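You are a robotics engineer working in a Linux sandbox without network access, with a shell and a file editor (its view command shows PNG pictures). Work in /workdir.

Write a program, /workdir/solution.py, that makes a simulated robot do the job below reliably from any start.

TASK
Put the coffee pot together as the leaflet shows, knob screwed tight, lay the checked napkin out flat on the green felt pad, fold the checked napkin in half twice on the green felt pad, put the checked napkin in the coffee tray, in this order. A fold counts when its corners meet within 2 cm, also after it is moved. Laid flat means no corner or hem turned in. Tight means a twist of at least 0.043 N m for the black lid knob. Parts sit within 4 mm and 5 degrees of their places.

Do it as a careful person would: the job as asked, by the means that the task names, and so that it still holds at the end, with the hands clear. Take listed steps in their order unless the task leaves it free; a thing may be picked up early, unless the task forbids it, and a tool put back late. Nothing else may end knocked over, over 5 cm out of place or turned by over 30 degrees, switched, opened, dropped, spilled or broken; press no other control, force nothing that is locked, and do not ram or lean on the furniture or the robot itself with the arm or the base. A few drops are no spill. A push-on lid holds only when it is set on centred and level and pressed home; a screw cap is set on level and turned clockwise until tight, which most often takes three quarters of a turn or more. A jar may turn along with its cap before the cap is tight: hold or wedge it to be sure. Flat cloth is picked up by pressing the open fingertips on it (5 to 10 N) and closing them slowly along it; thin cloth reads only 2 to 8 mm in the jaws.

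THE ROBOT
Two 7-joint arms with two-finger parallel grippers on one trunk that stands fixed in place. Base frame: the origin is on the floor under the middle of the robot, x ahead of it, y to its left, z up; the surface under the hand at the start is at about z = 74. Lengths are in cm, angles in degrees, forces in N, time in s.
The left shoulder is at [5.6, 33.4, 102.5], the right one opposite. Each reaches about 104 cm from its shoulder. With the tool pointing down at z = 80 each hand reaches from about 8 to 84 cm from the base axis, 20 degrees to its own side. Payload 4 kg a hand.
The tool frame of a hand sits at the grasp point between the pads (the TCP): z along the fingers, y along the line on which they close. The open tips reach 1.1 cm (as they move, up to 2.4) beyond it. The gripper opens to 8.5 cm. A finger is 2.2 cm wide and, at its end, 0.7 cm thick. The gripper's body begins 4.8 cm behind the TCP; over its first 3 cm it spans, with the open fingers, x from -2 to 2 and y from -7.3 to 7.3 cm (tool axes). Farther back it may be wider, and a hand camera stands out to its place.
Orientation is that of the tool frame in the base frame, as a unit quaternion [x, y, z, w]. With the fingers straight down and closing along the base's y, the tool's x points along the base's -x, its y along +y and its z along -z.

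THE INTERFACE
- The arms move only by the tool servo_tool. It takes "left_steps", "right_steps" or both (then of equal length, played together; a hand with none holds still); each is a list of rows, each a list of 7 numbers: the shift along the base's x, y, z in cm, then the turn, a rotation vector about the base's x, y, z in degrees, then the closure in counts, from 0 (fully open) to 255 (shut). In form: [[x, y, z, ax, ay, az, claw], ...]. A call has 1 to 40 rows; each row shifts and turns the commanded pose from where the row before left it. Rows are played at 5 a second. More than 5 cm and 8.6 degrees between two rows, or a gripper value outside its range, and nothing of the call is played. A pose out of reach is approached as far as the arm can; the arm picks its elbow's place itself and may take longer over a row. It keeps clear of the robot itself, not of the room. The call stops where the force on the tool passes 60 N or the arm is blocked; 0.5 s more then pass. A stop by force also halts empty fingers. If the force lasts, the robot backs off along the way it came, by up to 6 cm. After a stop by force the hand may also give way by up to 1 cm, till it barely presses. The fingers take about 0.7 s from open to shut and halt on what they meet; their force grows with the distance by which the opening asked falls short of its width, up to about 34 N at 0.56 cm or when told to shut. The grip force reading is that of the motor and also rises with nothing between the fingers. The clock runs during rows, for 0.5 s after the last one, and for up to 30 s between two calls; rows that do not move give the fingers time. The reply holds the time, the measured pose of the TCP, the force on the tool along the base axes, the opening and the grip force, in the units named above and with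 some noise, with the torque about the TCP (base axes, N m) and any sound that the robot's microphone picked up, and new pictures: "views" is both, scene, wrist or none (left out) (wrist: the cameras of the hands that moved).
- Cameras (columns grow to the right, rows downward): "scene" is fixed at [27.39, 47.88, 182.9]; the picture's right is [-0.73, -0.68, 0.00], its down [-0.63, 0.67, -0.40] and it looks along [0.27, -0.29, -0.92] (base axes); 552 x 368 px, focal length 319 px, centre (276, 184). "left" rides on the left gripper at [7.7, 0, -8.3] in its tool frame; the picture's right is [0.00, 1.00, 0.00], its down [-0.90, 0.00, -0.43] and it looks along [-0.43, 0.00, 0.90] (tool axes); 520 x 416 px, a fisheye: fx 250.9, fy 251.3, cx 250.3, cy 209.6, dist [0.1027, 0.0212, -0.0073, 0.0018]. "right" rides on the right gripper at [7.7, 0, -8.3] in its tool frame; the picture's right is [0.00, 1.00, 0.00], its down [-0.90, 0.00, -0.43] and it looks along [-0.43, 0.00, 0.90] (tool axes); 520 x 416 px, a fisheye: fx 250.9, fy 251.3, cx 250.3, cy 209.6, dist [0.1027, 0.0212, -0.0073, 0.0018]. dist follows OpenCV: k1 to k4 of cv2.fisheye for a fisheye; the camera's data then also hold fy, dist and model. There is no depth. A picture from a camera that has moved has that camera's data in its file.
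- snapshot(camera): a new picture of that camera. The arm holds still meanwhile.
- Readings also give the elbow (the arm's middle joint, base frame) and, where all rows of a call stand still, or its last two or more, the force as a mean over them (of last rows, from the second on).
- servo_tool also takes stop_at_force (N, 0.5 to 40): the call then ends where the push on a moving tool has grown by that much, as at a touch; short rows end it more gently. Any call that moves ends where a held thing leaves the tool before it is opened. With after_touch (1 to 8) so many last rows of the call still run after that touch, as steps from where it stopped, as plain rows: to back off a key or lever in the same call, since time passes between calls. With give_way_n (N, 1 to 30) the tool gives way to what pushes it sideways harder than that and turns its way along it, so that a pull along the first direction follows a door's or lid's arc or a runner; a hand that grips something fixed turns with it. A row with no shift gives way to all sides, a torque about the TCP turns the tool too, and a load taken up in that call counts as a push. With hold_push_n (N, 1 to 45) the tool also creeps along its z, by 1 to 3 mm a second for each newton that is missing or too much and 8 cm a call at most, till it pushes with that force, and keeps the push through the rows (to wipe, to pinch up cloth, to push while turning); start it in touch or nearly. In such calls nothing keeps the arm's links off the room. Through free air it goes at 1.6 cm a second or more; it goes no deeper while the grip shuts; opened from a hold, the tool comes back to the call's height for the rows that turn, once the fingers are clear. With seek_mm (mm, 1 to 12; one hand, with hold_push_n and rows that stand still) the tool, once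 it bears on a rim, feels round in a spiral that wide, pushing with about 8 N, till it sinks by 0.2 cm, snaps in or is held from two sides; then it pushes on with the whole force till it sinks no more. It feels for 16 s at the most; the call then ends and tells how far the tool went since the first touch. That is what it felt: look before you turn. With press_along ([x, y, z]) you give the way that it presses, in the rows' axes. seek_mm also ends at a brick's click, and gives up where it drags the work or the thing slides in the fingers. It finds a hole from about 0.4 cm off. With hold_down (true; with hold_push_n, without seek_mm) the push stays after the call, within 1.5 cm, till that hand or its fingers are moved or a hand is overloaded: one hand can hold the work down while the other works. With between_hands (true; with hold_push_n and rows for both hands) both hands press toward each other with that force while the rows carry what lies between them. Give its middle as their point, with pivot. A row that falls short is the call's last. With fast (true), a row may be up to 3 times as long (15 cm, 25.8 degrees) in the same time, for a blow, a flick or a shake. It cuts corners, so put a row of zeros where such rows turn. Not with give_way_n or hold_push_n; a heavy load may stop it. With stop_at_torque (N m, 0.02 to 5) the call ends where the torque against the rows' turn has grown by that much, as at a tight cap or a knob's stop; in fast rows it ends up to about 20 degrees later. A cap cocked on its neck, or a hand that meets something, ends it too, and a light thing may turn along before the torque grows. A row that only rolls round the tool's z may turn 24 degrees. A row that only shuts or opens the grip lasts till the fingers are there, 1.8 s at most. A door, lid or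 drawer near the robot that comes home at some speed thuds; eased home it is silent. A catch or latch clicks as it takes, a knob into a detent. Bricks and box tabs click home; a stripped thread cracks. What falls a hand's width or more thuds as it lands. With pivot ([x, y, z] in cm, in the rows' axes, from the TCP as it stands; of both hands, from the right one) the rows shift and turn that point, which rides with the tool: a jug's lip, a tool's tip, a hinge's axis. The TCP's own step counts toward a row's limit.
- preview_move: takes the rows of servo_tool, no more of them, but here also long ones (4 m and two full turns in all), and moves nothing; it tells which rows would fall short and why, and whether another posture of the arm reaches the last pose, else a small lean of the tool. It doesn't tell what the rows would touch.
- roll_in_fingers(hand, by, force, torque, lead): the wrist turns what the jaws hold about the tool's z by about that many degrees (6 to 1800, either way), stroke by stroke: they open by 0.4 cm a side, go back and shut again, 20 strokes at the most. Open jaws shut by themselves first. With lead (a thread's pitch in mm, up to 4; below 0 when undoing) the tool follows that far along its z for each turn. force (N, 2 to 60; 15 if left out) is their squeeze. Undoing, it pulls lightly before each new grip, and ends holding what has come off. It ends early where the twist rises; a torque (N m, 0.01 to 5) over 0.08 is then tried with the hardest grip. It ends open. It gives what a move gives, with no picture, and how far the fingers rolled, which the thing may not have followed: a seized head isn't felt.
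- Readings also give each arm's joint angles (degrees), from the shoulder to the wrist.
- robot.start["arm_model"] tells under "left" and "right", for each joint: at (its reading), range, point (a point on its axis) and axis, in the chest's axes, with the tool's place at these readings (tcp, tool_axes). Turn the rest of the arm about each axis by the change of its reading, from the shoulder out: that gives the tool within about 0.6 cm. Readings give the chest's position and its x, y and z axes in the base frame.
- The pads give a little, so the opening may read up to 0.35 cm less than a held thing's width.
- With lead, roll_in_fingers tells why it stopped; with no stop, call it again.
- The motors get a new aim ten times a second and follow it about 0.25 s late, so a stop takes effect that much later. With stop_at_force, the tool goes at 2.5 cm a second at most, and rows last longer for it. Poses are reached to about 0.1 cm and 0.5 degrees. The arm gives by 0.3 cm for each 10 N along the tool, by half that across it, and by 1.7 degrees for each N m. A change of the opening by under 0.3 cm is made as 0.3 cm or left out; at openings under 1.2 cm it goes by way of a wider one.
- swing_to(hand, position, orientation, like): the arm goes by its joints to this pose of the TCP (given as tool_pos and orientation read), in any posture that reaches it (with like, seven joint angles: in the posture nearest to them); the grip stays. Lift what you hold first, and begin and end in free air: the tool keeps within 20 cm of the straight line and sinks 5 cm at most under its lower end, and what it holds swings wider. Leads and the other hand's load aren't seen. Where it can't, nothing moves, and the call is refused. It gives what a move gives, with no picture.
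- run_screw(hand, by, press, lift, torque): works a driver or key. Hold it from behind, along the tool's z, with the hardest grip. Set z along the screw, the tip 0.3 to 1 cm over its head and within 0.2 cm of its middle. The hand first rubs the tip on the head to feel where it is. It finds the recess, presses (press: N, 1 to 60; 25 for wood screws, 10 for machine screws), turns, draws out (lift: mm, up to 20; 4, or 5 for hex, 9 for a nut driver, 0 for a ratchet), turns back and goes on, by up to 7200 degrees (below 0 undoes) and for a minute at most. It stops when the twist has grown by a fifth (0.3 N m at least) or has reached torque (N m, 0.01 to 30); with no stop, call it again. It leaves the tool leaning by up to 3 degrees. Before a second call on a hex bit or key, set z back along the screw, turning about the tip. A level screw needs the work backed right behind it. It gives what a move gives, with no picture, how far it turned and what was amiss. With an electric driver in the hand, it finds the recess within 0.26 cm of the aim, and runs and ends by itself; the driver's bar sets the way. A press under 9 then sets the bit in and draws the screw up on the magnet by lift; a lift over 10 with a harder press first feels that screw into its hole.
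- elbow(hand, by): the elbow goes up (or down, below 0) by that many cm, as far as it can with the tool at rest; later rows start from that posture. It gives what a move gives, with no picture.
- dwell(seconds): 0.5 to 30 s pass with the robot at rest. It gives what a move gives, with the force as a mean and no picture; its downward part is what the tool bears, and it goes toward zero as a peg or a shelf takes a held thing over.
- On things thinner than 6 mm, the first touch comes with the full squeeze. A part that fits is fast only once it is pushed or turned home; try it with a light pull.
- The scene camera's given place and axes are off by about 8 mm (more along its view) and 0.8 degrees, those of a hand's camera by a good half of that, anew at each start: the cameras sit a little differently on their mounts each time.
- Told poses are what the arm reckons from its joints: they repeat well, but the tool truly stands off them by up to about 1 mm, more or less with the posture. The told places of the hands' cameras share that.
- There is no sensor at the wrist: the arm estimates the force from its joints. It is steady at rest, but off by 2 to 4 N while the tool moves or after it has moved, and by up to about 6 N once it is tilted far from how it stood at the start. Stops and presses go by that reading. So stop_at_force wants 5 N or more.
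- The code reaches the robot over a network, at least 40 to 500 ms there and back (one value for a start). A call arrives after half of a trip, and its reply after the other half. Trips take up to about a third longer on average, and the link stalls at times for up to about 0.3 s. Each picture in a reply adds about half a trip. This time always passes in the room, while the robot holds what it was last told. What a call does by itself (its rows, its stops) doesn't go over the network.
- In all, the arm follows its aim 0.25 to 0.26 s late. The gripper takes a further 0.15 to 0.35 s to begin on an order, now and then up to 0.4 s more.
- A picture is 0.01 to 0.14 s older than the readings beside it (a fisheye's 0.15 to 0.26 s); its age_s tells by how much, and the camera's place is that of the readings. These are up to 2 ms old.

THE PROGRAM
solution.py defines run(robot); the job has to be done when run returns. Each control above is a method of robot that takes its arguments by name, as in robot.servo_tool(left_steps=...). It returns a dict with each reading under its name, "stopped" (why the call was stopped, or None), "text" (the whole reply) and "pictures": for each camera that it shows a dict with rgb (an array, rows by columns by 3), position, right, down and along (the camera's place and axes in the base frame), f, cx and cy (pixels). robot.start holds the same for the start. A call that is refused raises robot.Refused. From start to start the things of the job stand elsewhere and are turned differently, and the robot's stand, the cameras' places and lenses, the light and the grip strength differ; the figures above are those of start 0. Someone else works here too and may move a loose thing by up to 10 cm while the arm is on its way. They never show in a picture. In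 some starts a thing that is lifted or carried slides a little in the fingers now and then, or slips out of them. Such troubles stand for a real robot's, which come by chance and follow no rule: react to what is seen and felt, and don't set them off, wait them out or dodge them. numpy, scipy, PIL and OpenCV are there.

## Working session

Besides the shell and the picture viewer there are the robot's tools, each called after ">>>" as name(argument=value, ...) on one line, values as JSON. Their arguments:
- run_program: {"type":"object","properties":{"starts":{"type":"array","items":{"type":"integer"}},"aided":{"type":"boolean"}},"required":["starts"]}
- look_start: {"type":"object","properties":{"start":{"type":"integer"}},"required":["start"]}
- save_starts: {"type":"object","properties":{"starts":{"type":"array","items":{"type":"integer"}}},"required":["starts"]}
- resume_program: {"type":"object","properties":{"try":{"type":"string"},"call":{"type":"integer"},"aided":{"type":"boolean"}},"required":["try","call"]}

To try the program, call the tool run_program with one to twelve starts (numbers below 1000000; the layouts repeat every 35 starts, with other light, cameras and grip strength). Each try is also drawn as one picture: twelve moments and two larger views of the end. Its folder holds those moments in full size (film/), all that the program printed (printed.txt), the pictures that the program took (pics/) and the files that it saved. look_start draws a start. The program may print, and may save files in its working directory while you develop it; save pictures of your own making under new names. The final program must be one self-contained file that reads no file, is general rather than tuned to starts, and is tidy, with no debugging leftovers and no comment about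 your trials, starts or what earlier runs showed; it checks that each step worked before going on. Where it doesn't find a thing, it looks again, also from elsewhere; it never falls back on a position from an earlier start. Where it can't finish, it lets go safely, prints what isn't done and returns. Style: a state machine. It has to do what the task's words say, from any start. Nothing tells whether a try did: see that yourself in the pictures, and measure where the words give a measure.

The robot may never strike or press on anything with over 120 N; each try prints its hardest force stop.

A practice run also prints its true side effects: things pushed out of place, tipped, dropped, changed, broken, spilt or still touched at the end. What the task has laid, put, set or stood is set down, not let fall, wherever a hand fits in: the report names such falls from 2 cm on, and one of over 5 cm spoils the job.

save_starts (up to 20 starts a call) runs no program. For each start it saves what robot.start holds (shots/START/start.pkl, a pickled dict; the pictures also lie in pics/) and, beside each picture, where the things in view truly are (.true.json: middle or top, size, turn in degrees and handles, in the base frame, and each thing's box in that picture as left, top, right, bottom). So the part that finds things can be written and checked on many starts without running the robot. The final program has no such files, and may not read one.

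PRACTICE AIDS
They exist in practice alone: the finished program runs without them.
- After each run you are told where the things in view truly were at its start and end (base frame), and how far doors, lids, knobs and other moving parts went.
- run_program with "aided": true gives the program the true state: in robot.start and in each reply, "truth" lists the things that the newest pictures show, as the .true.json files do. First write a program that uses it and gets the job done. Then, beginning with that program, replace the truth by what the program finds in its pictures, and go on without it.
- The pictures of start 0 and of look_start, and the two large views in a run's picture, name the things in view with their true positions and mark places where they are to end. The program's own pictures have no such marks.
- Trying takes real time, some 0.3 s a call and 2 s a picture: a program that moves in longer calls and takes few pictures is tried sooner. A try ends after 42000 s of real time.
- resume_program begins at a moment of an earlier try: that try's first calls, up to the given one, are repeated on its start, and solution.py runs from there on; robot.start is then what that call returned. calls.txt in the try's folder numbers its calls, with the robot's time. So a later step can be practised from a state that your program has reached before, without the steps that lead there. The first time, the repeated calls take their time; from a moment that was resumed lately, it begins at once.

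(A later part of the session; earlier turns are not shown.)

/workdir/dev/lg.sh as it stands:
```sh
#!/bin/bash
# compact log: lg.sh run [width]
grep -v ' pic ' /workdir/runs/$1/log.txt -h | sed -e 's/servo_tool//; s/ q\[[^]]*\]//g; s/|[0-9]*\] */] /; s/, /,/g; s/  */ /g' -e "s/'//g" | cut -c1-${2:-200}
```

View /workdir/dev/o.png

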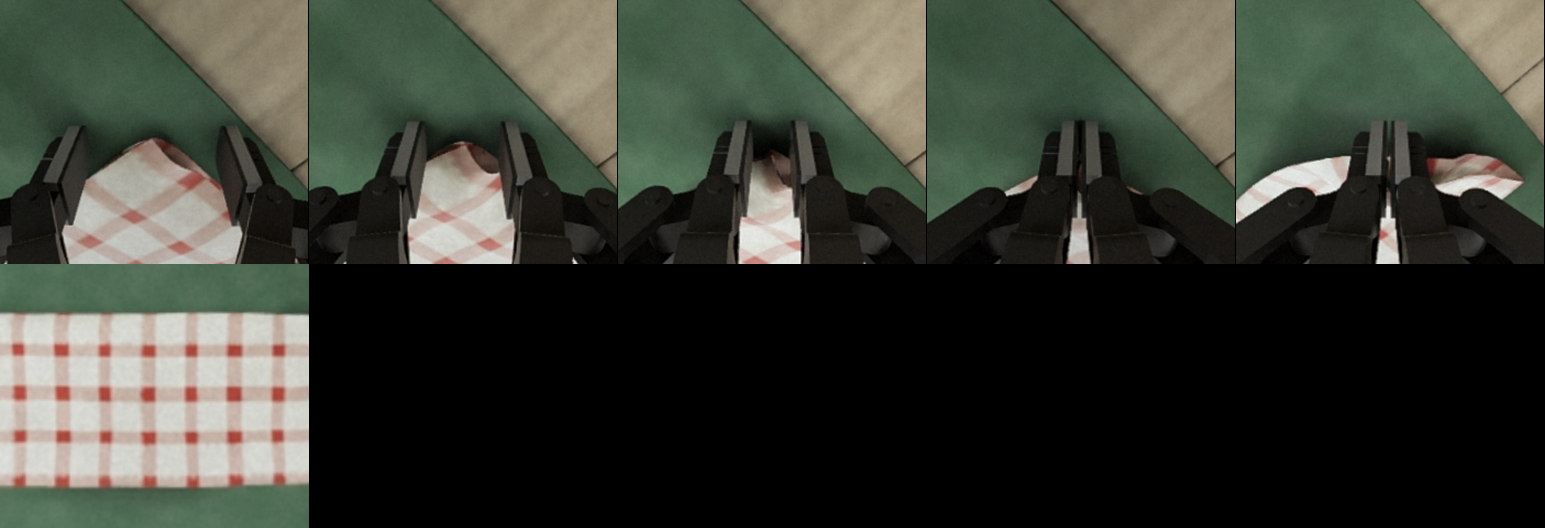

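```bash
cd /workdir && ls && ls src dev && wc -l src/*.py && dev/lg.sh 036_start3 250 | tail -30 && cat dev/x8.py dev/xb.py
```

```text
__pycache__
dev
pics
runs
shots
solution.py
src
start0
dev:
base0.py
cam0.py
cs.sh
e1.py
e10.py
e11.py
e12.py
e13.py
e2.py
e3.py
e4.py
e5.py
e6.py
e7.py
e8.py
e9.py
ed.py
kin.py
ld.py
lg.sh
lib.py
mk.sh
mont.py
mounts.pkl
o.png
orth.py
res.sh
show.sh
t_cal.py
t_close.py
t_corner.py
t_heap.py
t_held.py
t_leaf.py
t_one.py
t_parts.py
t_pat.py
t_pinch.py
t_quad.py
t_sag.py
t_seq.py
t_side.py
t_tray.py
x1.py
x2.py
x3.py
x4.py
x5.py
x6.py
x7.py
x8.py
x_cloth.py
xb.py

src:
a_geom.py
b_view.py
c_arm.py
d_table.py
e_parts.py
f_cloth.py
m_job.py
n_cloth.py
o_fold.py
y_run.py
z_dev.py
   70 src/a_geom.py
  149 src/b_view.py
  223 src/c_arm.py
   91 src/d_table.py
  130 src/e_parts.py
  124 src/f_cloth.py
  438 src/m_job.py
  275 src/n_cloth.py
   63 src/o_fold.py
    8 src/y_run.py
   61 src/z_dev.py
 1632 total
 File "solution.py",line 1667,in run
 try: _run(_Spy(robot))
 ~~~~^^^^^^^^^^^^^
 File "solution.py",line 1613,in run
 fold2(rig,M); stow(rig,M)
 ~~~~~^^^^^^^
 File "solution.py",line 1593,in fold2
 G=M.pinch_goals(N); note(TRIAL,[yaw_and_lean(g.axes) for g in G.values()],M.apart(G)); M.pinch(G); shot(rig,R,lifted); shot(rig,L,)
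 ~~~~~~~^^^
 File "solution.py",line 1303,in pinch
 self.check_hold(goals)
 ~~~~~~~~~~~~~~~^^^^^^^
 File "solution.py",line 1307,in check_hold
 raise Trouble("the fingers do not hold the cloth")
<run_path>.Trouble: the fingers do not hold the cloth

[429] PRINT 1613,in run
 fold2(rig,M); stow(rig,M)
 ~~~~~^^^^^^^
 File "solution.py",line 1593,in fold2
 G=M.pinch_goals(N); note(TRIAL,[yaw_and_lean(g.axes) for g in G.values()],M.apart(G)); M.pinch(G); shot(rig,R,lifted); shot(rig,L,)
 ~~~~~~~^^^
 File "solution.py",line 1303,in pinch
 self.check_hold(goals)
 ~~~~~~~~~~~~~~~^^^^^^^
 File "solution.py",line 1307,in check_hold
 raise Trouble("the fingers do not hold the cloth")
<run_path>.Trouble: the fingers do not hold the cloth

[429] end
def wnip(tip,inward,depth): return Nip(tip+depth*heading(inward),inward+90,2*(depth+1.1)+1,0)
def fold2(rig,M):
    L,R=rig.arms; pad=rig.room.pad
    q=M.look_at_cloth(pad.centre).quadrangle(); C=q.corners
    N={L:wnip(C[0],45+q.yaw,1.3),R:wnip(C[1],135+q.yaw,1.3)}
    G=M.pinch_goals(N); note('TRIAL',[yaw_and_lean(g.axes) for g in G.values()],M.apart(G)); M.pinch(G); shot(rig,R,'lifted'); shot(rig,L,'')
    base=pad.centre+[-6,-8]-C[:2].mean(0)
    def go(*S,**k): M.bear({a:[a.within_reach(Goal(g.pos+at(base+[0,y],z),g.axes)) for y,z in S] for a,g in G.items()},**k)
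    go((6,20),(0,33),step=2.5,rest=5); shot(rig,R,'hang')
    go((0,29),(16,15),step=1.5); go((6,7),step=1.5,rest=2); shot(rig,R,'near')
    c=NAP(); free=c[np.argsort(c[:,2])[:2]].mean(0)[:2]; note('TRIAL open loop error',free-(C[1]+base)); base=free-C[1]
    go((0,2),(0,.7),step=1); M.release(G)
    report('FOLD2',M.look_at_cloth(pad.centre).quadrangle())
def stow(rig,M,depth=1.8):
    L,R=rig.arms; tray=rig.room.tray
    q=M.look_at_cloth(rig.room.pad.centre).quadrangle(); along=135+q.yaw
    outward=bearing(R.outward(tray.centre)); outward+=wrap(tray.yaw+45-outward,90)
    G=M.pinch_goals({R:wnip(q.corners[1],along,depth)},{R:outward-along}); M.pinch(G); g=G[R]; shot(rig,R,'lifted')
    M.bear({R:[Goal(R.pos+at(5*heading(along),10)),Goal(R.pos+at(10*heading(along),22))]},step=2,rest=3); shot(rig,R,'hang')
    yaw=yaw_and_lean(R.axes)[0]+outward-along
    def st(out,h): return M.holding_goal(R,at(tray.centre+out*heading(outward),TRAY_FLOOR+h),yaw)
    M.bear({R:[st(9,26),st(9,21)]},step=2.5,rest=4)
    M.bear({R:[st(9,19),st(0,11),st(-8.5,1.2)]},step=1.5); shot(rig,R,'laid'); M.release([R]); M.raise_hand(R,8); M.sight_tray(tray.centre); c=NAP(); note('TRIAL tray',norm(c[:,None]-c).max(),c)
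def run(robot):
    rig=restored(robot); M=Folding(rig)
    fold2(rig,M); stow(rig,M)
def slide(rig,arms,g0,g1,push=7,n=8):
    rows=[[0,0,-.001*bool(k),0.,0.,0.,counts(g0+(g1-g0)*k/n)] for k in range(n+1)]+[[0,0,-.001,0,0,0,counts(g1)]]*3
    s=rig.play({a:rows for a in arms},hold_push_n=push)
    if s: rig.play({a:rows[-4:] for a in arms},hold_push_n=push)
    note('TRIAL slide',g0,g1,[a.gap for a in arms])
def shot(rig,arm,what):
    rig.tag='trial'; rig.picture(arm); rig.tag=None; c=NAP(); note('TRIAL',what,[a.gap for a in rig.arms],norm(c[:,None]-c).max(),c)
```

```bash
cd /workdir && cat src/n_cloth.py
```

```text
# A pinch of cloth: the middle between the fingertips, the bearing along which they close, their opening,
# and the roll that sets the finger behind that bearing a little lower.
Nip = namedtuple("Nip", "place across gap roll")


def fingertips_at(point, axes, gap):
    """The goal that has the middle between the fingertips over the point, and their edges at its height."""
    return Goal(point - tip_length(gap) * axes[:, 2] + np.abs(axes[2, :2]) @ [1.1, 0.5] * UP, axes, gap)


class ClothWork(Machine):
    """The moves that the machines which handle the napkin share."""

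    def __init__(self, rig):
        super().__init__(rig)
        self.pad = rig.room.pad

    def ease(self, arm, goal):
        """How well a goal suits the arm; below zero it is out of reach or too near something."""
        return min(arm.slack(goal), self.room.clearance(arm.outline(goal)) - 1.0, 2.0)

    def apart(self, goals):
        """The room between the two arms at {arm: goal}, beyond what the robot keeps between its links."""
        if len(goals) < 2:
            return np.inf
        hands = [arm.outline(goal)[::2] for arm, goal in goals.items()]
        links = [np.concatenate([np.linspace(*ends, 12) for ends in itertools.pairwise(
            [arm.shoulder, *arm.forearm(goal), goal.pos - 14 * goal.axes[:, 2]])]) for arm, goal in goals.items()]
        return min(norm(hands[0][:, None] - hands[1]).min() - 3, norm(links[0][:, None] - links[1]).min() - 15)

    def pinch_goals(self, nips, rotations=None):
        """The easiest goals for {arm: nip}, from which each wrist can still turn by its rotation; None if none."""
        options = []
        for arm, nip in nips.items():
            own = []
            ground = min(self.room.ground(nip.place + out * heading(nip.across)) for out in (-2.5, 2.5))
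            for yaw, tilt in itertools.product((nip.across - 90, nip.across + 90), (0, 12, -12, 24, -24, 36, -36)):
                lean = tilt * heading(yaw) + nip.roll * heading(nip.across)
                goal = fingertips_at(at(nip.place, ground + 0.12), attitude(yaw, lean), nip.gap)
                ease = min(self.ease(arm, goal), arm.slack(goal._replace(pos=goal.pos + 6 * UP)))
                wound = abs(arm.unwound(yaw, nip.place) + (rotations or {}).get(arm, 0) + 15 * arm.side)
                if ease > 0:
                    own.append((ease - abs(tilt) / 12 - max(wound - 100, 0) / 15, goal))
            options.append(own)
        best, best_value = None, -np.inf
        for choice in itertools.product(*options):
            goals = dict(zip(nips, (goal for _, goal in choice)))
            value = sum(value for value, _ in choice)
            if value + 4 > best_value and (room := self.apart(goals)) > 0 and value + min(room, 4) > best_value:
                best, best_value = goals, value + min(room, 4)
        return best

    def holding_goal(self, arm, tips, yaw):
        """The most upright goal with the shut fingertips there that suits the arm."""
        leans = [np.zeros(2)] + [tilt * heading(way) for tilt in (12, 24, 36, 48) for way in range(0, 360, 45)]
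        goals = [(norm(lean), fingertips_at(tips, attitude(yaw, lean), SHUT)) for lean in leans]
        return max(goals, key=lambda option: self.ease(arm, option[1]) - option[0] / 30)[1]

    def hover(self, goals):
        for arm in sorted(goals, key=lambda arm: norm(arm.pos[:2] - self.pad.centre)):
            self.rig.travel(arm, arm.within_reach(goals[arm]._replace(pos=goals[arm].pos + 6 * UP)))

    def pinch(self, goals):
        """Presses the open fingertips on the cloth at {arm: goal}, shuts them slowly and lifts a little."""
        self.hover(goals)
        self.rig.move({arm: [goal._replace(pos=goal.pos + UP), goal] for arm, goal in goals.items()})
        for _ in range(4):
            rows = {arm: [[0.0, 0.0, -0.001 * bool(k), 0.0, 0.0, 0.0, counts(arm.gap * max(1 - k / 7, 0))] for k in range(9)]
                    for arm in goals}
            if not self.rig.play(rows, hold_push_n=7):
                break
        for _ in range(3):
            if not self.rig.move({arm: [Goal(goal.pos + 3 * UP)] for arm, goal in goals.items()}, step=1.5):
                break
        note("pinched", [arm.gap for arm in goals])
        self.check_hold(goals)

    def check_hold(self, arms):
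        if not all(0.015 < arm.gap < 1.5 for arm in arms):
            raise Trouble("the fingers do not hold the cloth")

    def bear(self, paths, **options):
        """Carries the cloth along {arm: goals}. Cloth that settles in the jaws stops the robot, though it is still held."""
        for _ in range(3):
            stopped = self.rig.move(paths, **options)
            self.check_hold(paths)
            if not stopped:
                return
            paths = {arm: path[int(np.argmin([norm(goal.pos - arm.pos) for goal in path])):] for arm, path in paths.items()}
            paths = {arm: path[-min(map(len, paths.values())):] for arm, path in paths.items()}
        raise Trouble(stopped)

    def release(self, arms):
        """Opens the fingers, with the lower one staying where it is, and draws them back."""
        paths = {}
        for arm in arms:
            opened = arm.pos + 1.3 * arm.axes[2, 1] * arm.axes[:, 1]
            clear = opened - 4.5 * arm.axes[:, 2]
            paths[arm] = [arm.within_reach(Goal(pos, arm.axes, 2.8)) for pos in [opened] * 4 + [clear, clear + 3 * UP]]
        for _ in range(3):
            if not self.rig.move(paths, step=1.5):
                break

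    def look_at_cloth(self, centre):
        self.park(self.rig.left)
        view = self.rig.look(self.rig.right, viewpoint(at(centre - [4.4, 0], PAD_TOP), 42, 0, (8, 0)))
        return Cloth(view, centre, self.room)

    def recover(self):
        for arm in self.rig.arms:
            self.free_hand(arm)
        for arm in self.rig.arms:
            self.park(arm)
        return self.begin


class Spreading(ClothWork):
    """Lifts the napkin by ever better points and lays it out again, until it lies flat on the pad."""

    duty = "laying the napkin out flat on the pad"
    patience = 24

    def __init__(self, rig):
        super().__init__(rig)
        self.expected = self.pad.centre + [-5, -28]
        self.cloth = self.shape = self.plan = None
        self.misses = self.ironed = 0
        self.areas = []
        self.chance = np.random.default_rng(0)

    def nip_at(self, tip):
        """A pinch of the very tip, with one finger beside the cloth; after a miss, with both fingers on it."""
        inside, gap, roll = ((1.7, 4.2, 3.0), (3.2, 3.6, 0.0), (1.4, 5.0, 2.0), (4.2, 5.0, 0.0))[self.misses % 4]
        return Nip(tip.place + inside * heading(tip.inward), tip.inward, gap, roll)

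    def worth(self, one, other):
        """How good two tips are to lift the napkin by: best are the two ends of one hem."""
        span = other.place - one.place
        beside = np.mean((self.cloth.cells - one.place) @ heading(bearing(span) + 90) > 0)
        beside = min(beside, 1 - beside)
        if not 17 < norm(span) < 38 or beside > 0.3:
            return -np.inf
        corners = np.clip((np.array([one.likeness, other.likeness]) - 0.3) / 0.45, 0, 1)
        one_hem = corners.min() * (abs(one.stripes - other.stripes) == 1)
        return (corners.sum() + 0.5 * one_hem - 1.5 * beside + min(norm(span), 30) / 30 + 0.3 * abs(unit(span)[1])
                - (one.place[0] + other.place[0]) / 400 + 0.2 * self.misses * self.chance.normal())

    def plan_lay(self, one, other):
        """The pinches of two tips, and how far each hand then turns for the napkin to trail toward the robot."""
        for left, right in sorted(((one, other), (other, one)), key=lambda pair: -pair[0].place[1]):
            swing = wrap(90 - bearing(left.place - right.place))
            turned_over = (self.cloth.centre - right.place) @ heading(-swing) > 0
            nips = {self.rig.left: self.nip_at(left), self.rig.right: self.nip_at(right)}
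            rotations = {arm: swing - turned_over * np.clip(2 * wrap(nip.across + swing), -80, 80) for arm, nip in nips.items()}
            if abs(swing) < 115 and (goals := self.pinch_goals(nips, rotations)):
                note("plan", swing, turned_over)
                return goals, rotations
        return None

    # The states.

    def begin(self):
        return self.assess

    def assess(self):
        self.cloth = cloth = self.look_at_cloth(self.expected)
        astray = norm(cloth.centre - self.expected)
        self.expected = cloth.centre
        if astray > (15 if cloth.whole else 4):
            return self.assess
        self.shape = shape = cloth.quadrangle()
        note("CLOTH area", cloth.area, "open", TRUTH.get("checked napkin", {}).get("lies_open"), shape.hems, shape.missing, shape.waviness, TRUTH.get("checked napkin", {}).get("own_corners"))
        if np.abs(shape.hems - SIDE).max() < 1.5 and shape.waviness < 1.6 and shape.missing.max() < 3.5:
            if self.pad.beyond(shape.corners).max() > -1.3 or abs(shape.yaw) > 5:
                return self.square_up
            if self.ironed and shape.missing.max() < 0.9 and shape.waviness < 1.0:
                return None
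            if self.ironed < 2:
                return self.iron
        self.ironed = 0
        self.areas.append(cloth.area)
        stuck = len(self.areas) > 2 and max(self.areas[-2:]) < min(self.areas[-3] + 40, 0.7 * SIDE ** 2)
        if cloth.area > 0.31 * SIDE ** 2 and not stuck:
            pairs = [(self.worth(*pair), pair) for pair in itertools.combinations(cloth.tips(), 2)]
            for worth, pair in sorted(pairs, key=lambda option: -option[0]):
                self.plan = np.isfinite(worth) and self.plan_lay(*pair)
                if self.plan:
                    note("PAIR", min(t.likeness for t in pair) > .55, *pair)
                    return self.lay_by_two
        self.areas.clear()
        return self.lay_by_one

    def lay_by_one(self):
        """Hangs the napkin from one tip, which undoes its tangles, and draws it out along the pad."""
        arm = self.rig.right
        for tip in sorted(self.cloth.tips(), key=lambda tip: -max(tip.likeness, 0.5) + (self.misses > 1) * self.chance.normal()):
            rotation = wrap(-90 - tip.inward, 180)
            if goals := self.pinch_goals({arm: self.nip_at(tip)}, {arm: rotation}):
                break
        else:
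            raise Trouble("no tip of the napkin is within reach")
        note("ONE", tip)
        self.misses += 1
        self.pinch(goals)
        yaw = yaw_and_lean(arm.axes)[0] + rotation
        end = at(self.pad.centre + [-3, 14], PAD_TOP + 1)
        way = [at(tip.place, PAD_TOP + 36), end + [0, -45, 46], end + [0, -22, 23], end]
        self.bear({arm: [self.holding_goal(arm, tips, yaw) for tips in way[:2]]}, rest=3)
        self.bear({arm: [self.holding_goal(arm, tips, yaw) for tips in way[2:]]}, step=3.5)
        self.release([arm])
        self.expected, self.misses = end[:2] + [0, -18], 0
        return self.assess

    def lay_by_two(self):
        """Hangs the napkin from two tips, pulls it taut, and draws it onto the pad over the table's edge."""
        def abreast(*stations):
            return {arm: [self.holding_goal(arm, at(self.pad.centre + [x, arm.side * width / 2 - 0.7], PAD_TOP + z), yaws[arm])
                          for x, z in stations] for arm in goals}

        def reached():
            return norm(np.subtract(*(arm.pos + tip_length(SHUT) * arm.axes[:, 2] for arm in goals)))

        rig, (goals, rotations) = self.rig, self.plan
        self.misses += 1
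        self.pinch(goals)
        self.expected = self.pad.centre
        yaws = {arm: arm.unwound(yaw_and_lean(arm.axes)[0], arm.pos) for arm in goals}
        middle = (rig.left.pos + rig.right.pos) / 2
        width, edge = max(reached() - 2, 17), -self.pad.size[0] / 2 - TABLE_MARGIN
        self.bear({arm: [arm.within_reach(Goal(at(0.95 * arm.pos + 0.05 * middle, PAD_TOP + 14), arm.axes))] for arm in goals})
        yaws = {arm: np.clip(yaw + rotations[arm] + 15 * arm.side, -135, 135) - 15 * arm.side for arm, yaw in yaws.items()}
        self.bear(abreast((-8, 37)), rest=2)
        rig.move({rig.right: [Goal(rig.right.pos + [0, width - 42, 0])]}, step=0.4, stop_at_force=7)
        width = reached() - 0.6
        note("STRETCH", width + 0.6, rig.left.force, rig.right.force)
        self.check_hold(goals)
        self.bear(abreast((edge - 4, 36), (edge - 4, 19)), step=3, rest=3)
        self.bear(abreast((edge + 14, 7), (13.5, 1)), step=2.5)
        self.release(goals)
        self.misses = 0
        return self.assess

    def square_up(self):
        """Presses lightly with both hands, and so slides the napkin straight and to the middle of the pad."""
        rig, shape = self.rig, self.shape
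        paths = {}
        for arm in rig.arms:
            poses = np.linspace([*shape.centre, shape.yaw], [*self.pad.centre + [0, -1], self.pad.yaw], 4)
            paths[arm] = [fingertips_at(at(pose[:2] + 10 * arm.side * heading(pose[2] + 90), PAD_TOP + 0.15),
                                        attitude(pose[2]), SHUT) for pose in poses]
        self.hover({arm: path[0] for arm, path in paths.items()})
        rig.move({arm: [Goal(path[0].pos + UP), path[0]] for arm, path in paths.items()})
        rig.move({arm: [path[0]] * 3 + path for arm, path in paths.items()}, step=0.8, hold_push_n=3)
        rig.move({arm: [Goal(arm.pos + 5 * UP)] for arm in paths})
        self.expected = self.pad.centre
        return self.assess

    def iron(self):
        """Strokes each corner out toward its tip, while the other hand pins the napkin near the opposite corner."""
        centre = self.shape.centre
        for diagonal in ([3, 1], [2, 0]):
            paths = {}
            for arm, corner in zip(self.rig.arms, self.shape.corners[diagonal]):
                inward = unit(centre - corner)
                goal = self.holding_goal(arm, at(corner, PAD_TOP), wrap(bearing(inward) + 90, 180))
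                pin = [(7, 1.5), (7, -0.25), (7, -0.25), (7, -0.25), (7, 1.5)]
                stroke = [(7, 1.5), (7, 0.15), (-1.5, 0.15), (-1.5, 3), (7, 3)]
                paths[arm] = [goal._replace(pos=goal.pos + at(inside * inward, height))
                              for inside, height in (pin + stroke if arm.side > 0 else stroke + pin)]
            self.hover({arm: path[1] for arm, path in paths.items()})
            self.rig.move(paths, step=1.5)
        self.ironed += 1
        return self.assess
```

```bash
cd /workdir && cat src/a_geom.py src/b_view.py src/c_arm.py
```

```text
"""Puts the coffee pot together, then spreads, folds and stows the checked napkin.

Lengths are in cm, angles in degrees, forces in N, all in the robot's base frame.
The file runs from the ground up: geometry, cameras, arms, perception, and last the
state machine that does the job.
"""
import contextlib
import itertools
from collections import Counter, namedtuple

import cv2
import numpy as np
from scipy import ndimage
from scipy.optimize import least_squares
from scipy.spatial.transform import Rotation

TABLE = 74.0
PAD_TOP = TABLE + 0.4
TABLE_MARGIN = 2.3  # between the table's near edge and the pad
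UP = np.array([0.0, 0.0, 1.0])


# ---------------------------------------------------------------- geometry

def norm(v):
    return np.linalg.norm(v, axis=-1)


def unit(v):
    v = np.asarray(v, float)
    return v / (norm(v)[..., None] + 1e-12)


def heading(angle):
    """Unit vector(s) in the plane."""
    return np.stack([np.cos(np.radians(angle)), np.sin(np.radians(angle))], -1)


def bearing(v):
    v = np.asarray(v, float)
    return np.degrees(np.arctan2(v[..., 1], v[..., 0]))


def wrap(angle, period=360.0):
    return (angle + period / 2) % period - period / 2


def at(xy, z):
    """The point(s) over xy at height z."""
    xy = np.asarray(xy, float)[..., :2]
    return np.concatenate([xy, np.broadcast_to(z, xy.shape[:-1])[..., None]], -1)


def turn(rotvec):
    return Rotation.from_rotvec(rotvec, degrees=True).as_matrix()


def rotvec_of(matrix):
    return Rotation.from_matrix(matrix).as_rotvec(degrees=True)


def attitude(yaw, lean=(0.0, 0.0)):
    """Tool axes with the camera toward yaw and the fingers swung from straight down by lean."""
    return turn([lean[1], -lean[0], 0.0]) @ turn(UP * yaw) @ np.diag([1.0, -1.0, -1.0])


def yaw_and_lean(axes):
    """Inverse of attitude."""
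    lean = unit(axes[:2, 2]) * np.degrees(np.arccos(np.clip(-axes[2, 2], -1, 1)))
    return float(bearing(turn([-lean[1], lean[0], 0.0]) @ axes[:, 0])), lean


# ---------------------------------------------------------------- the hand and its camera

OPEN, SHUT = 8.53, 0.0
CAMERA_AT = np.array([7.7, 0.0, -8.3])

Goal = namedtuple("Goal", "pos axes gap", defaults=(None, None, None))


def tip_length(gap):
    """How far the fingertips reach beyond the TCP: they swing on links of 5.7 cm."""
    return 2.4 - 5.715 + np.sqrt(5.715 ** 2 - (gap / 2 - 0.62) ** 2)


def box_points(xs, ys, zs, count=3):
    return np.array(list(itertools.product(*(np.linspace(*span, count) for span in (xs, ys, zs)))))


def gripper_solids(gap, count=3):
    """Convex pieces of the gripper as points in the tool frame: body, fingertips, fingers and links."""
    half, tip = gap / 2, tip_length(gap)
    solids = [box_points((-3.2, 3.2), (-4.0, 4.0), (-12.0, -7.0), count)]
    for side in ([1, 1, 1], [1, -1, 1]):
        knuckle = box_points((-1.5, 1.5), (half, half + 3.0), (tip - 5.8, tip - 4.2), count)
        solids += [side * box_points((-1.1, 1.1), (half, half + 0.8), (tip - 4.0, tip), count),
                   side * np.r_[box_points((-1.1, 1.1), (half, half + 1.4), (tip - 2.5, tip - 1.5), count), knuckle],
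                   side * np.r_[box_points((-2.0, 2.0), (0.6, 6.8), (-9.5, -8.0), count), knuckle]]
    return solids


class View:
    """A picture from a hand's fisheye camera, with the correction of that camera's mount."""

    def __init__(self, picture, arm):
        self.rgb = np.ascontiguousarray(picture["rgb"], np.uint8)
        self.focal = np.array([picture["f"], picture["fy"]])
        self.middle = np.array([picture["cx"], picture["cy"]]) - 0.5
        self.lens = np.r_[np.array(picture["dist"])[::-1], 1.0]
        u, _, v = np.linalg.svd(np.c_[picture["right"], picture["down"], picture["along"]])
        self.told = np.array(picture["position"], float), u @ v
        self.tool = Goal(arm.pos, arm.axes, arm.gap)
        self.remount(arm.mount)
        self.mask_hand(4 if arm.mount.any() else 20)

    def remount(self, mount):
        """mount: shift (cm) and turn (degrees) of the camera from its told place, in its own axes."""
        origin, axes = self.told
        self.origin, self.axes = origin + axes @ mount[:3], axes @ turn(mount[3:])

    def mask_hand(self, margin):
        """Marks the pixels that show the room and not the camera's own gripper."""
        self.free = np.zeros(self.rgb.shape[:2], np.uint8)
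        cv2.circle(self.free, tuple(map(int, self.middle)), int(1.17 * self.focal[0]), 1, -1)
        for solid in gripper_solids(self.tool.gap, 4):
            hull = cv2.convexHull(self.project(self.tool.pos + solid @ self.tool.axes.T).astype(np.int32))
            cv2.fillConvexPoly(self.free, hull, 0)
            cv2.polylines(self.free, [hull], True, 0, 2 * margin)

    def project(self, points):
        local = (np.asarray(points, float) - self.origin) @ self.axes
        off_axis = norm(local[..., :2]) + 1e-9
        angle = np.minimum(np.arctan2(off_axis, local[..., 2]), 1.5)
        radius = angle * np.polyval(self.lens, angle ** 2)
        return local[..., :2] * (radius / off_axis)[..., None] * self.focal + self.middle

    def rays(self, pixels):
        flat = (np.asarray(pixels, float) - self.middle) / self.focal
        angles = np.linspace(0, 1.5, 1500)
        angle = np.interp(norm(flat), angles * np.polyval(self.lens, angles ** 2), angles)
        return np.concatenate([unit(flat) * np.sin(angle)[..., None], np.cos(angle)[..., None]], -1) @ self.axes.T

    def on_plane(self, pixels, z):
        rays = self.rays(pixels)
        return self.origin + rays * ((z - self.origin[2]) / rays[..., 2])[..., None]

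    def colours(self, points):
        """The colours at a two-dimensional array of points, and which of them are in sight."""
        pixels = self.project(points).astype(np.float32)
        rgb = cv2.remap(self.rgb.astype(np.float32), pixels, None, cv2.INTER_LINEAR, borderMode=cv2.BORDER_REPLICATE)
        return rgb, cv2.remap(self.free, pixels, None, cv2.INTER_NEAREST) > 0


class Chart:
    """A square raster over the table: rows run along x, columns along y."""

    def __init__(self, centre, half, cell):
        self.cell = cell
        self.corner = np.asarray(centre, float)[:2] - half
        self.xy = self.place(np.moveaxis(np.indices((int(2 * half / cell) + 1,) * 2), 0, -1))

    def place(self, index):
        return self.corner + np.asarray(index) * self.cell

    def read(self, layer, xy):
        """A layer's values at the given places; zero beyond the chart."""
        index = (np.asarray(xy)[..., :2] - self.corner) / self.cell
        values = ndimage.map_coordinates(np.asarray(layer, np.float32), index.reshape(-1, 2).T, order=1)
        return values.reshape(index.shape[:-1])

    def blur(self, layer, sigma):
        return cv2.GaussianBlur(np.asarray(layer, np.float32), (0, 0), sigma / self.cell)

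    def depth(self, mask):
        """How far inside the mask each cell lies."""
        return self.cell * cv2.distanceTransform(mask.astype(np.uint8), cv2.DIST_L2, 5)

    def peak(self, layer):
        index = np.unravel_index(np.argmax(layer), layer.shape)
        return self.place(index), float(layer[index])


def lightness(rgb):
    return np.log(rgb.mean(-1) + 15)


def blueness(rgb):
    return (rgb[..., 2] - rgb[..., 0]) / (rgb[..., 2] + rgb[..., 0] + 30)


def greenness(rgb):
    return (rgb[..., 1] - np.maximum(rgb[..., 0], rgb[..., 2] * 0.9)) / (rgb[..., 1] + 20)


def redness(rgb):
    return (rgb[..., 0] + rgb[..., 2] - 2 * rgb[..., 1]) / (rgb.sum(-1) + 45)


def yellowness(rgb):
    return (rgb[..., 1] - rgb[..., 2]) / (rgb[..., 1] + rgb[..., 2] + 30)


def largest(mask):
    labels, count = ndimage.label(mask)
    return labels == 1 + np.argmax(np.bincount(labels.ravel(), minlength=2)[1:]) if count else mask


def falling_edges(view, points, outward, reach, feature, least):
    """Pixels where the feature drops most along short lines through the points, and which lines have one."""
    offsets = np.linspace(-reach, reach, 41)
    rgb, seen = view.colours(points[:, None] + offsets[:, None] * outward[:, None])
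    pixel = norm(points.mean(0) - view.origin) / view.focal[0]
    sigma = max(0.8 * pixel / (offsets[1] - offsets[0]), 0.7)
    drop = -2.5 * sigma * ndimage.gaussian_filter1d(feature(rgb), sigma, axis=1, order=1, mode="nearest")
    best = np.argmax(drop[:, 1:-1], 1) + 1
    before, top, after = (drop[np.arange(len(best)), best + k] for k in (-1, 0, 1))
    fine = best + np.clip(0.5 * (after - before) / np.maximum(2 * top - before - after, 1e-9), -1, 1)
    found = seen.all(1) & (top > least) & (top >= before) & (top >= after)
    return view.project(points + np.interp(fine, range(41), offsets)[:, None] * outward), found


# ---------------------------------------------------------------- arms

WRIST_AND_CAMERA = np.concatenate([box_points((5.0, 10.3), (-2.5, 2.5), (-13.0, -7.0)),
                                   box_points((4.0, 8.0), (-4.5, 4.5), (-22.0, -15.0))]
                                  + [at(4.6 * heading(np.arange(0, 360, 45)), z) for z in range(-35, -10, 4)])


class Trouble(Exception):
    """A step did not go as planned."""


def counts(gap):
    return float(np.clip(255 * (1 - gap / OPEN), 0, 255))


class Arm:
    """One arm's latest readings, and what it can reach."""

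    def __init__(self, name, start):
        self.name = name
        self.side = 1 if name == "left" else -1
        model = start["arm_model"][name]
        joints = np.array(model["point"], float)
        self.shoulder = np.array(start["chest position"]) + at(joints[0], joints[1][2])
        self.upper, self.fore = norm(joints[3] - joints[1]), norm(joints[5] - joints[3])
        self.hand = norm(np.array(model["tcp"]) - joints[5])
        self.mount = np.zeros(6)
        self.read(start)
        self.asked_gap = self.gap if start[name + "_grip_force"] < 5 else SHUT

    def read(self, reply):
        self.pos = np.array(reply[self.name + "_tool_pos"], float)
        self.axes = Rotation.from_quat(reply[self.name + "_orientation"]).as_matrix()
        self.force = np.array(reply[self.name + "_contact_force"], float)
        self.torque = np.array(reply[self.name + "_torque"], float)
        self.gap = reply[self.name + "_finger_gap"]
        self.joints = np.array(reply[self.name + "_joint angles"], float)

    @property
    def goal(self):
        return Goal(self.pos, self.axes, self.asked_gap)

    def outward(self, point):
        return unit(np.asarray(point)[:2] - self.shoulder[:2])

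    def unwound(self, yaw, pos):
        """The same yaw, within the half turn that the wrist has on either side."""
        middle = bearing(self.outward(pos))
        return middle + wrap(yaw - middle)

    def forearm(self, goal):
        """Where elbow and wrist are at the goal, with the elbow up."""
        wrist = goal.pos - self.hand * goal.axes[:, 2]
        span = wrist - self.shoulder
        along = (norm(span) ** 2 + self.upper ** 2 - self.fore ** 2) / (2 * norm(span))
        lift = np.cross(unit(span), unit(np.cross(UP, span)))
        return self.shoulder + along * unit(span) + np.sqrt(max(self.upper ** 2 - along ** 2, 0)) * lift, wrist

    def slack(self, goal):
        """Margin to the arm's nearest limit; 3 degrees count as 1 cm."""
        elbow, wrist = self.forearm(goal)
        span = wrist - self.shoulder
        forearm = unit(wrist - elbow) @ goal.axes
        bend, roll = np.degrees(np.arccos(np.clip(forearm[2], -1, 1))), abs(bearing(forearm))
        return min(self.upper + self.fore - 0.5 - norm(span), norm(span) - 26, norm(span[:2]) - 18,
                   (113 - bend) / 3, (bend - 12) / 3, (165 - roll) / 3)

    def outline(self, goal, load=None):
        """Points on forearm and hand at the goal, and on the load, which is given in the tool frame."""
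        local = np.concatenate(gripper_solids(goal.gap) + [WRIST_AND_CAMERA] + ([] if load is None else [load]))
        forearm = np.linspace(*self.forearm(goal), 7)[:, None] + 4.5 * np.r_[np.eye(3), -np.eye(3)]
        return np.r_[goal.pos + local @ goal.axes.T, forearm.reshape(-1, 3)]

    def within_reach(self, goal):
        """The goal, drawn in toward the shoulder if the arm is too short for it."""
        span = goal.pos - self.hand * goal.axes[:, 2] - self.shoulder
        level = np.sqrt(max((self.upper + self.fore - 1.0) ** 2 - span[2] ** 2, 0))
        return goal._replace(pos=goal.pos - at(unit(span[:2]), 0) * max(norm(span[:2]) - level, 0))


def goals_between(arm, start, goal, count):
    """Even steps from one full goal to another, turning the way that the wrist allows."""
    ends = []
    for end in (start, goal):
        yaw, lean = yaw_and_lean(end.axes)
        ends.append(np.r_[end.pos, arm.unwound(yaw, end.pos), lean, end.gap])
    return [Goal(step[:3], attitude(step[3], step[4:6]), step[6]) for step in np.linspace(*ends, count + 1)]


def rows_between(arm, start, goal, count):
    return [[*map(float, then.pos - now.pos), *map(float, rotvec_of(then.axes @ now.axes.T)), counts(then.gap)]
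            for now, then in itertools.pairwise(goals_between(arm, start, goal, count))]


class Room:
    """What the hands must keep clear of: upright cylinders, the leaflet behind the pad and the tray's walls."""

    def __init__(self):
        self.pad = self.tray = None
        self.posts = {}

    def ground(self, xy):
        return PAD_TOP if self.pad.beyond(xy) < 0 else TABLE

    def clearance(self, points, ignore=()):
        least = 10.0
        for name, posts in self.posts.items():
            for xy, radius, top in () if name in ignore else posts:
                aside, above = norm(points[:, :2] - xy[:2]) - radius, points[:, 2] - top
                least = min(least, np.maximum(aside, above).min())
        if self.pad is not None:
            x, y, z = (points - at(self.pad.centre, TABLE)).T
            least = min(least, np.max([25 + 0.35 * z - x, np.abs(y - 18) - 30, z - 27], 0).min())
        if self.tray is not None:
            least = min(least, np.maximum(np.abs(self.tray.beyond(points) + 0.3) - 0.3, points[:, 2] - TRAY_RIM).min())
        return least


class Rig:
    """The robot's controls, in terms of goals in the base frame."""

    def __init__(self, robot):
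        self.robot = robot
        self.room = Room()
        self.left, self.right = self.arms = Arm("left", robot.start), Arm("right", robot.start)

    def other(self, arm):
        return self.right if arm is self.left else self.left

    def call(self, control, **arguments):
        reply = getattr(self.robot, control)(**arguments)
        for arm in self.arms:
            arm.read(reply)
        return reply

    def play(self, rows, **options):
        """Plays {arm: rows}; returns why the robot stopped early, or None."""
        for first in range(0, len(next(iter(rows.values()))), 40):
            batch = {arm: own[first:first + 40] for arm, own in rows.items()}
            reply = self.call("servo_tool", **{arm.name + "_steps": own for arm, own in batch.items()}, **options)
            for arm, own in batch.items():
                arm.asked_gap = OPEN * (1 - own[-1][6] / 255)
            if reply["stopped"]:
                return reply["stopped"]
        return None

    def move(self, paths, step=4.5, rest=0, **options):
        """Leads each arm of {arm: goals} through its goals, in step; what a goal leaves out stays."""
        now = {arm: arm.goal for arm in paths}
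        rows = {arm: [] for arm in paths}
        for goals in zip(*paths.values()):
            then = {arm: Goal(*(old if new is None else new for old, new in zip(now[arm], goal)))
                    for arm, goal in zip(paths, goals)}
            trial = np.concatenate([rows_between(arm, now[arm], then[arm], 4) for arm in paths])
            count = int(4 * max(norm(trial[:, :3]).max() / step, norm(trial[:, 3:6]).max() / 8.0)) + 1
            for arm in paths:
                rows[arm] += rows_between(arm, now[arm], then[arm], count)
            now = then
        for arm in paths:
            rows[arm] += [[0.0] * 6 + [counts(now[arm].gap)]] * rest
        stopped = self.play(rows, **options)
        if not stopped and any(norm(arm.pos - now[arm].pos) > 1.0 for arm in paths):
            return "the move fell short"
        return stopped

    def go(self, paths, **options):
        """A move that has to arrive."""
        stopped = self.move(paths, **options)
        if stopped:
            raise Trouble(stopped)

    def settle(self, arm, goal, step=1.0):
        """Ends exactly at the goal: after a push, the first move is off by what the arm gave."""
        for _ in range(3):
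            self.move({arm: [goal]}, step=step, rest=1)
            if norm(arm.pos - goal.pos) < 0.12:
                break

    def route(self, arm, goal, load=None, ignore=()):
        """Goals that lead up, across and down to the goal, as low as what stands between allows."""
        def margin(here):
            return min(self.room.clearance(arm.outline(here, load), ignore), arm.slack(here) + 2, 2.0)

        def worst(start, end):
            return min(map(margin, goals_between(arm, start, end, 5 + int(norm(end.pos - start.pos) / 3))))

        start = arm.goal
        if margin(goal) > 0.3 and arm.slack(goal) > -0.6:
            for height in min(start.pos[2], goal.pos[2]) + np.arange(0, 40, 3.0):
                first, second = (arm.within_reach(end._replace(pos=at(end.pos, max(end.pos[2], height))))
                                 for end in (start, goal))
                if (worst(first, second) > max(min(margin(start), margin(goal)) - 0.3, 0.3)
                        and worst(start, first) > min(margin(start) - 0.3, 0.5) and worst(second, goal) > 0.3):
                    return [first, second, goal]
        raise Trouble("no clear way for the %s hand" % arm.name)

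    def travel(self, arm, goal, load=None, ignore=(), step=4.5):
        self.go({arm: self.route(arm, goal, load, ignore)}, step=step, rest=2)

    def look(self, arm, goal):
        self.travel(arm, arm.within_reach(goal))
        return self.picture(arm)

    def grip(self, arm, gap):
        return self.play({arm: [[0.0] * 6 + [counts(gap)]]})

    def swing(self, arm, goal):
        """Goes by the joints to the goal, with the elbow up and the wrist in the middle of its range."""
        self.call("swing_to", hand=arm.name, position=[float(c) for c in goal.pos],
                  orientation=[float(c) for c in Rotation.from_matrix(goal.axes).as_quat()],
                  like=[0, 10, 0, 90, 0, 60, 0])

    def picture(self, arm):
        return View(self.robot.snapshot(camera=arm.name)["pictures"][arm.name], arm)


def viewpoint(target, distance, yaw=0.0, lean=None):
    """A goal that shows the target in the middle of the part of the picture that the fingers leave free."""
    axes = attitude(yaw, 14 * heading(yaw) if lean is None else lean)
    sight = np.array([-np.sin(np.radians(14)), 0.0, np.cos(np.radians(14))])
    return Goal(target - axes @ (CAMERA_AT + distance * sight), axes, OPEN)
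```

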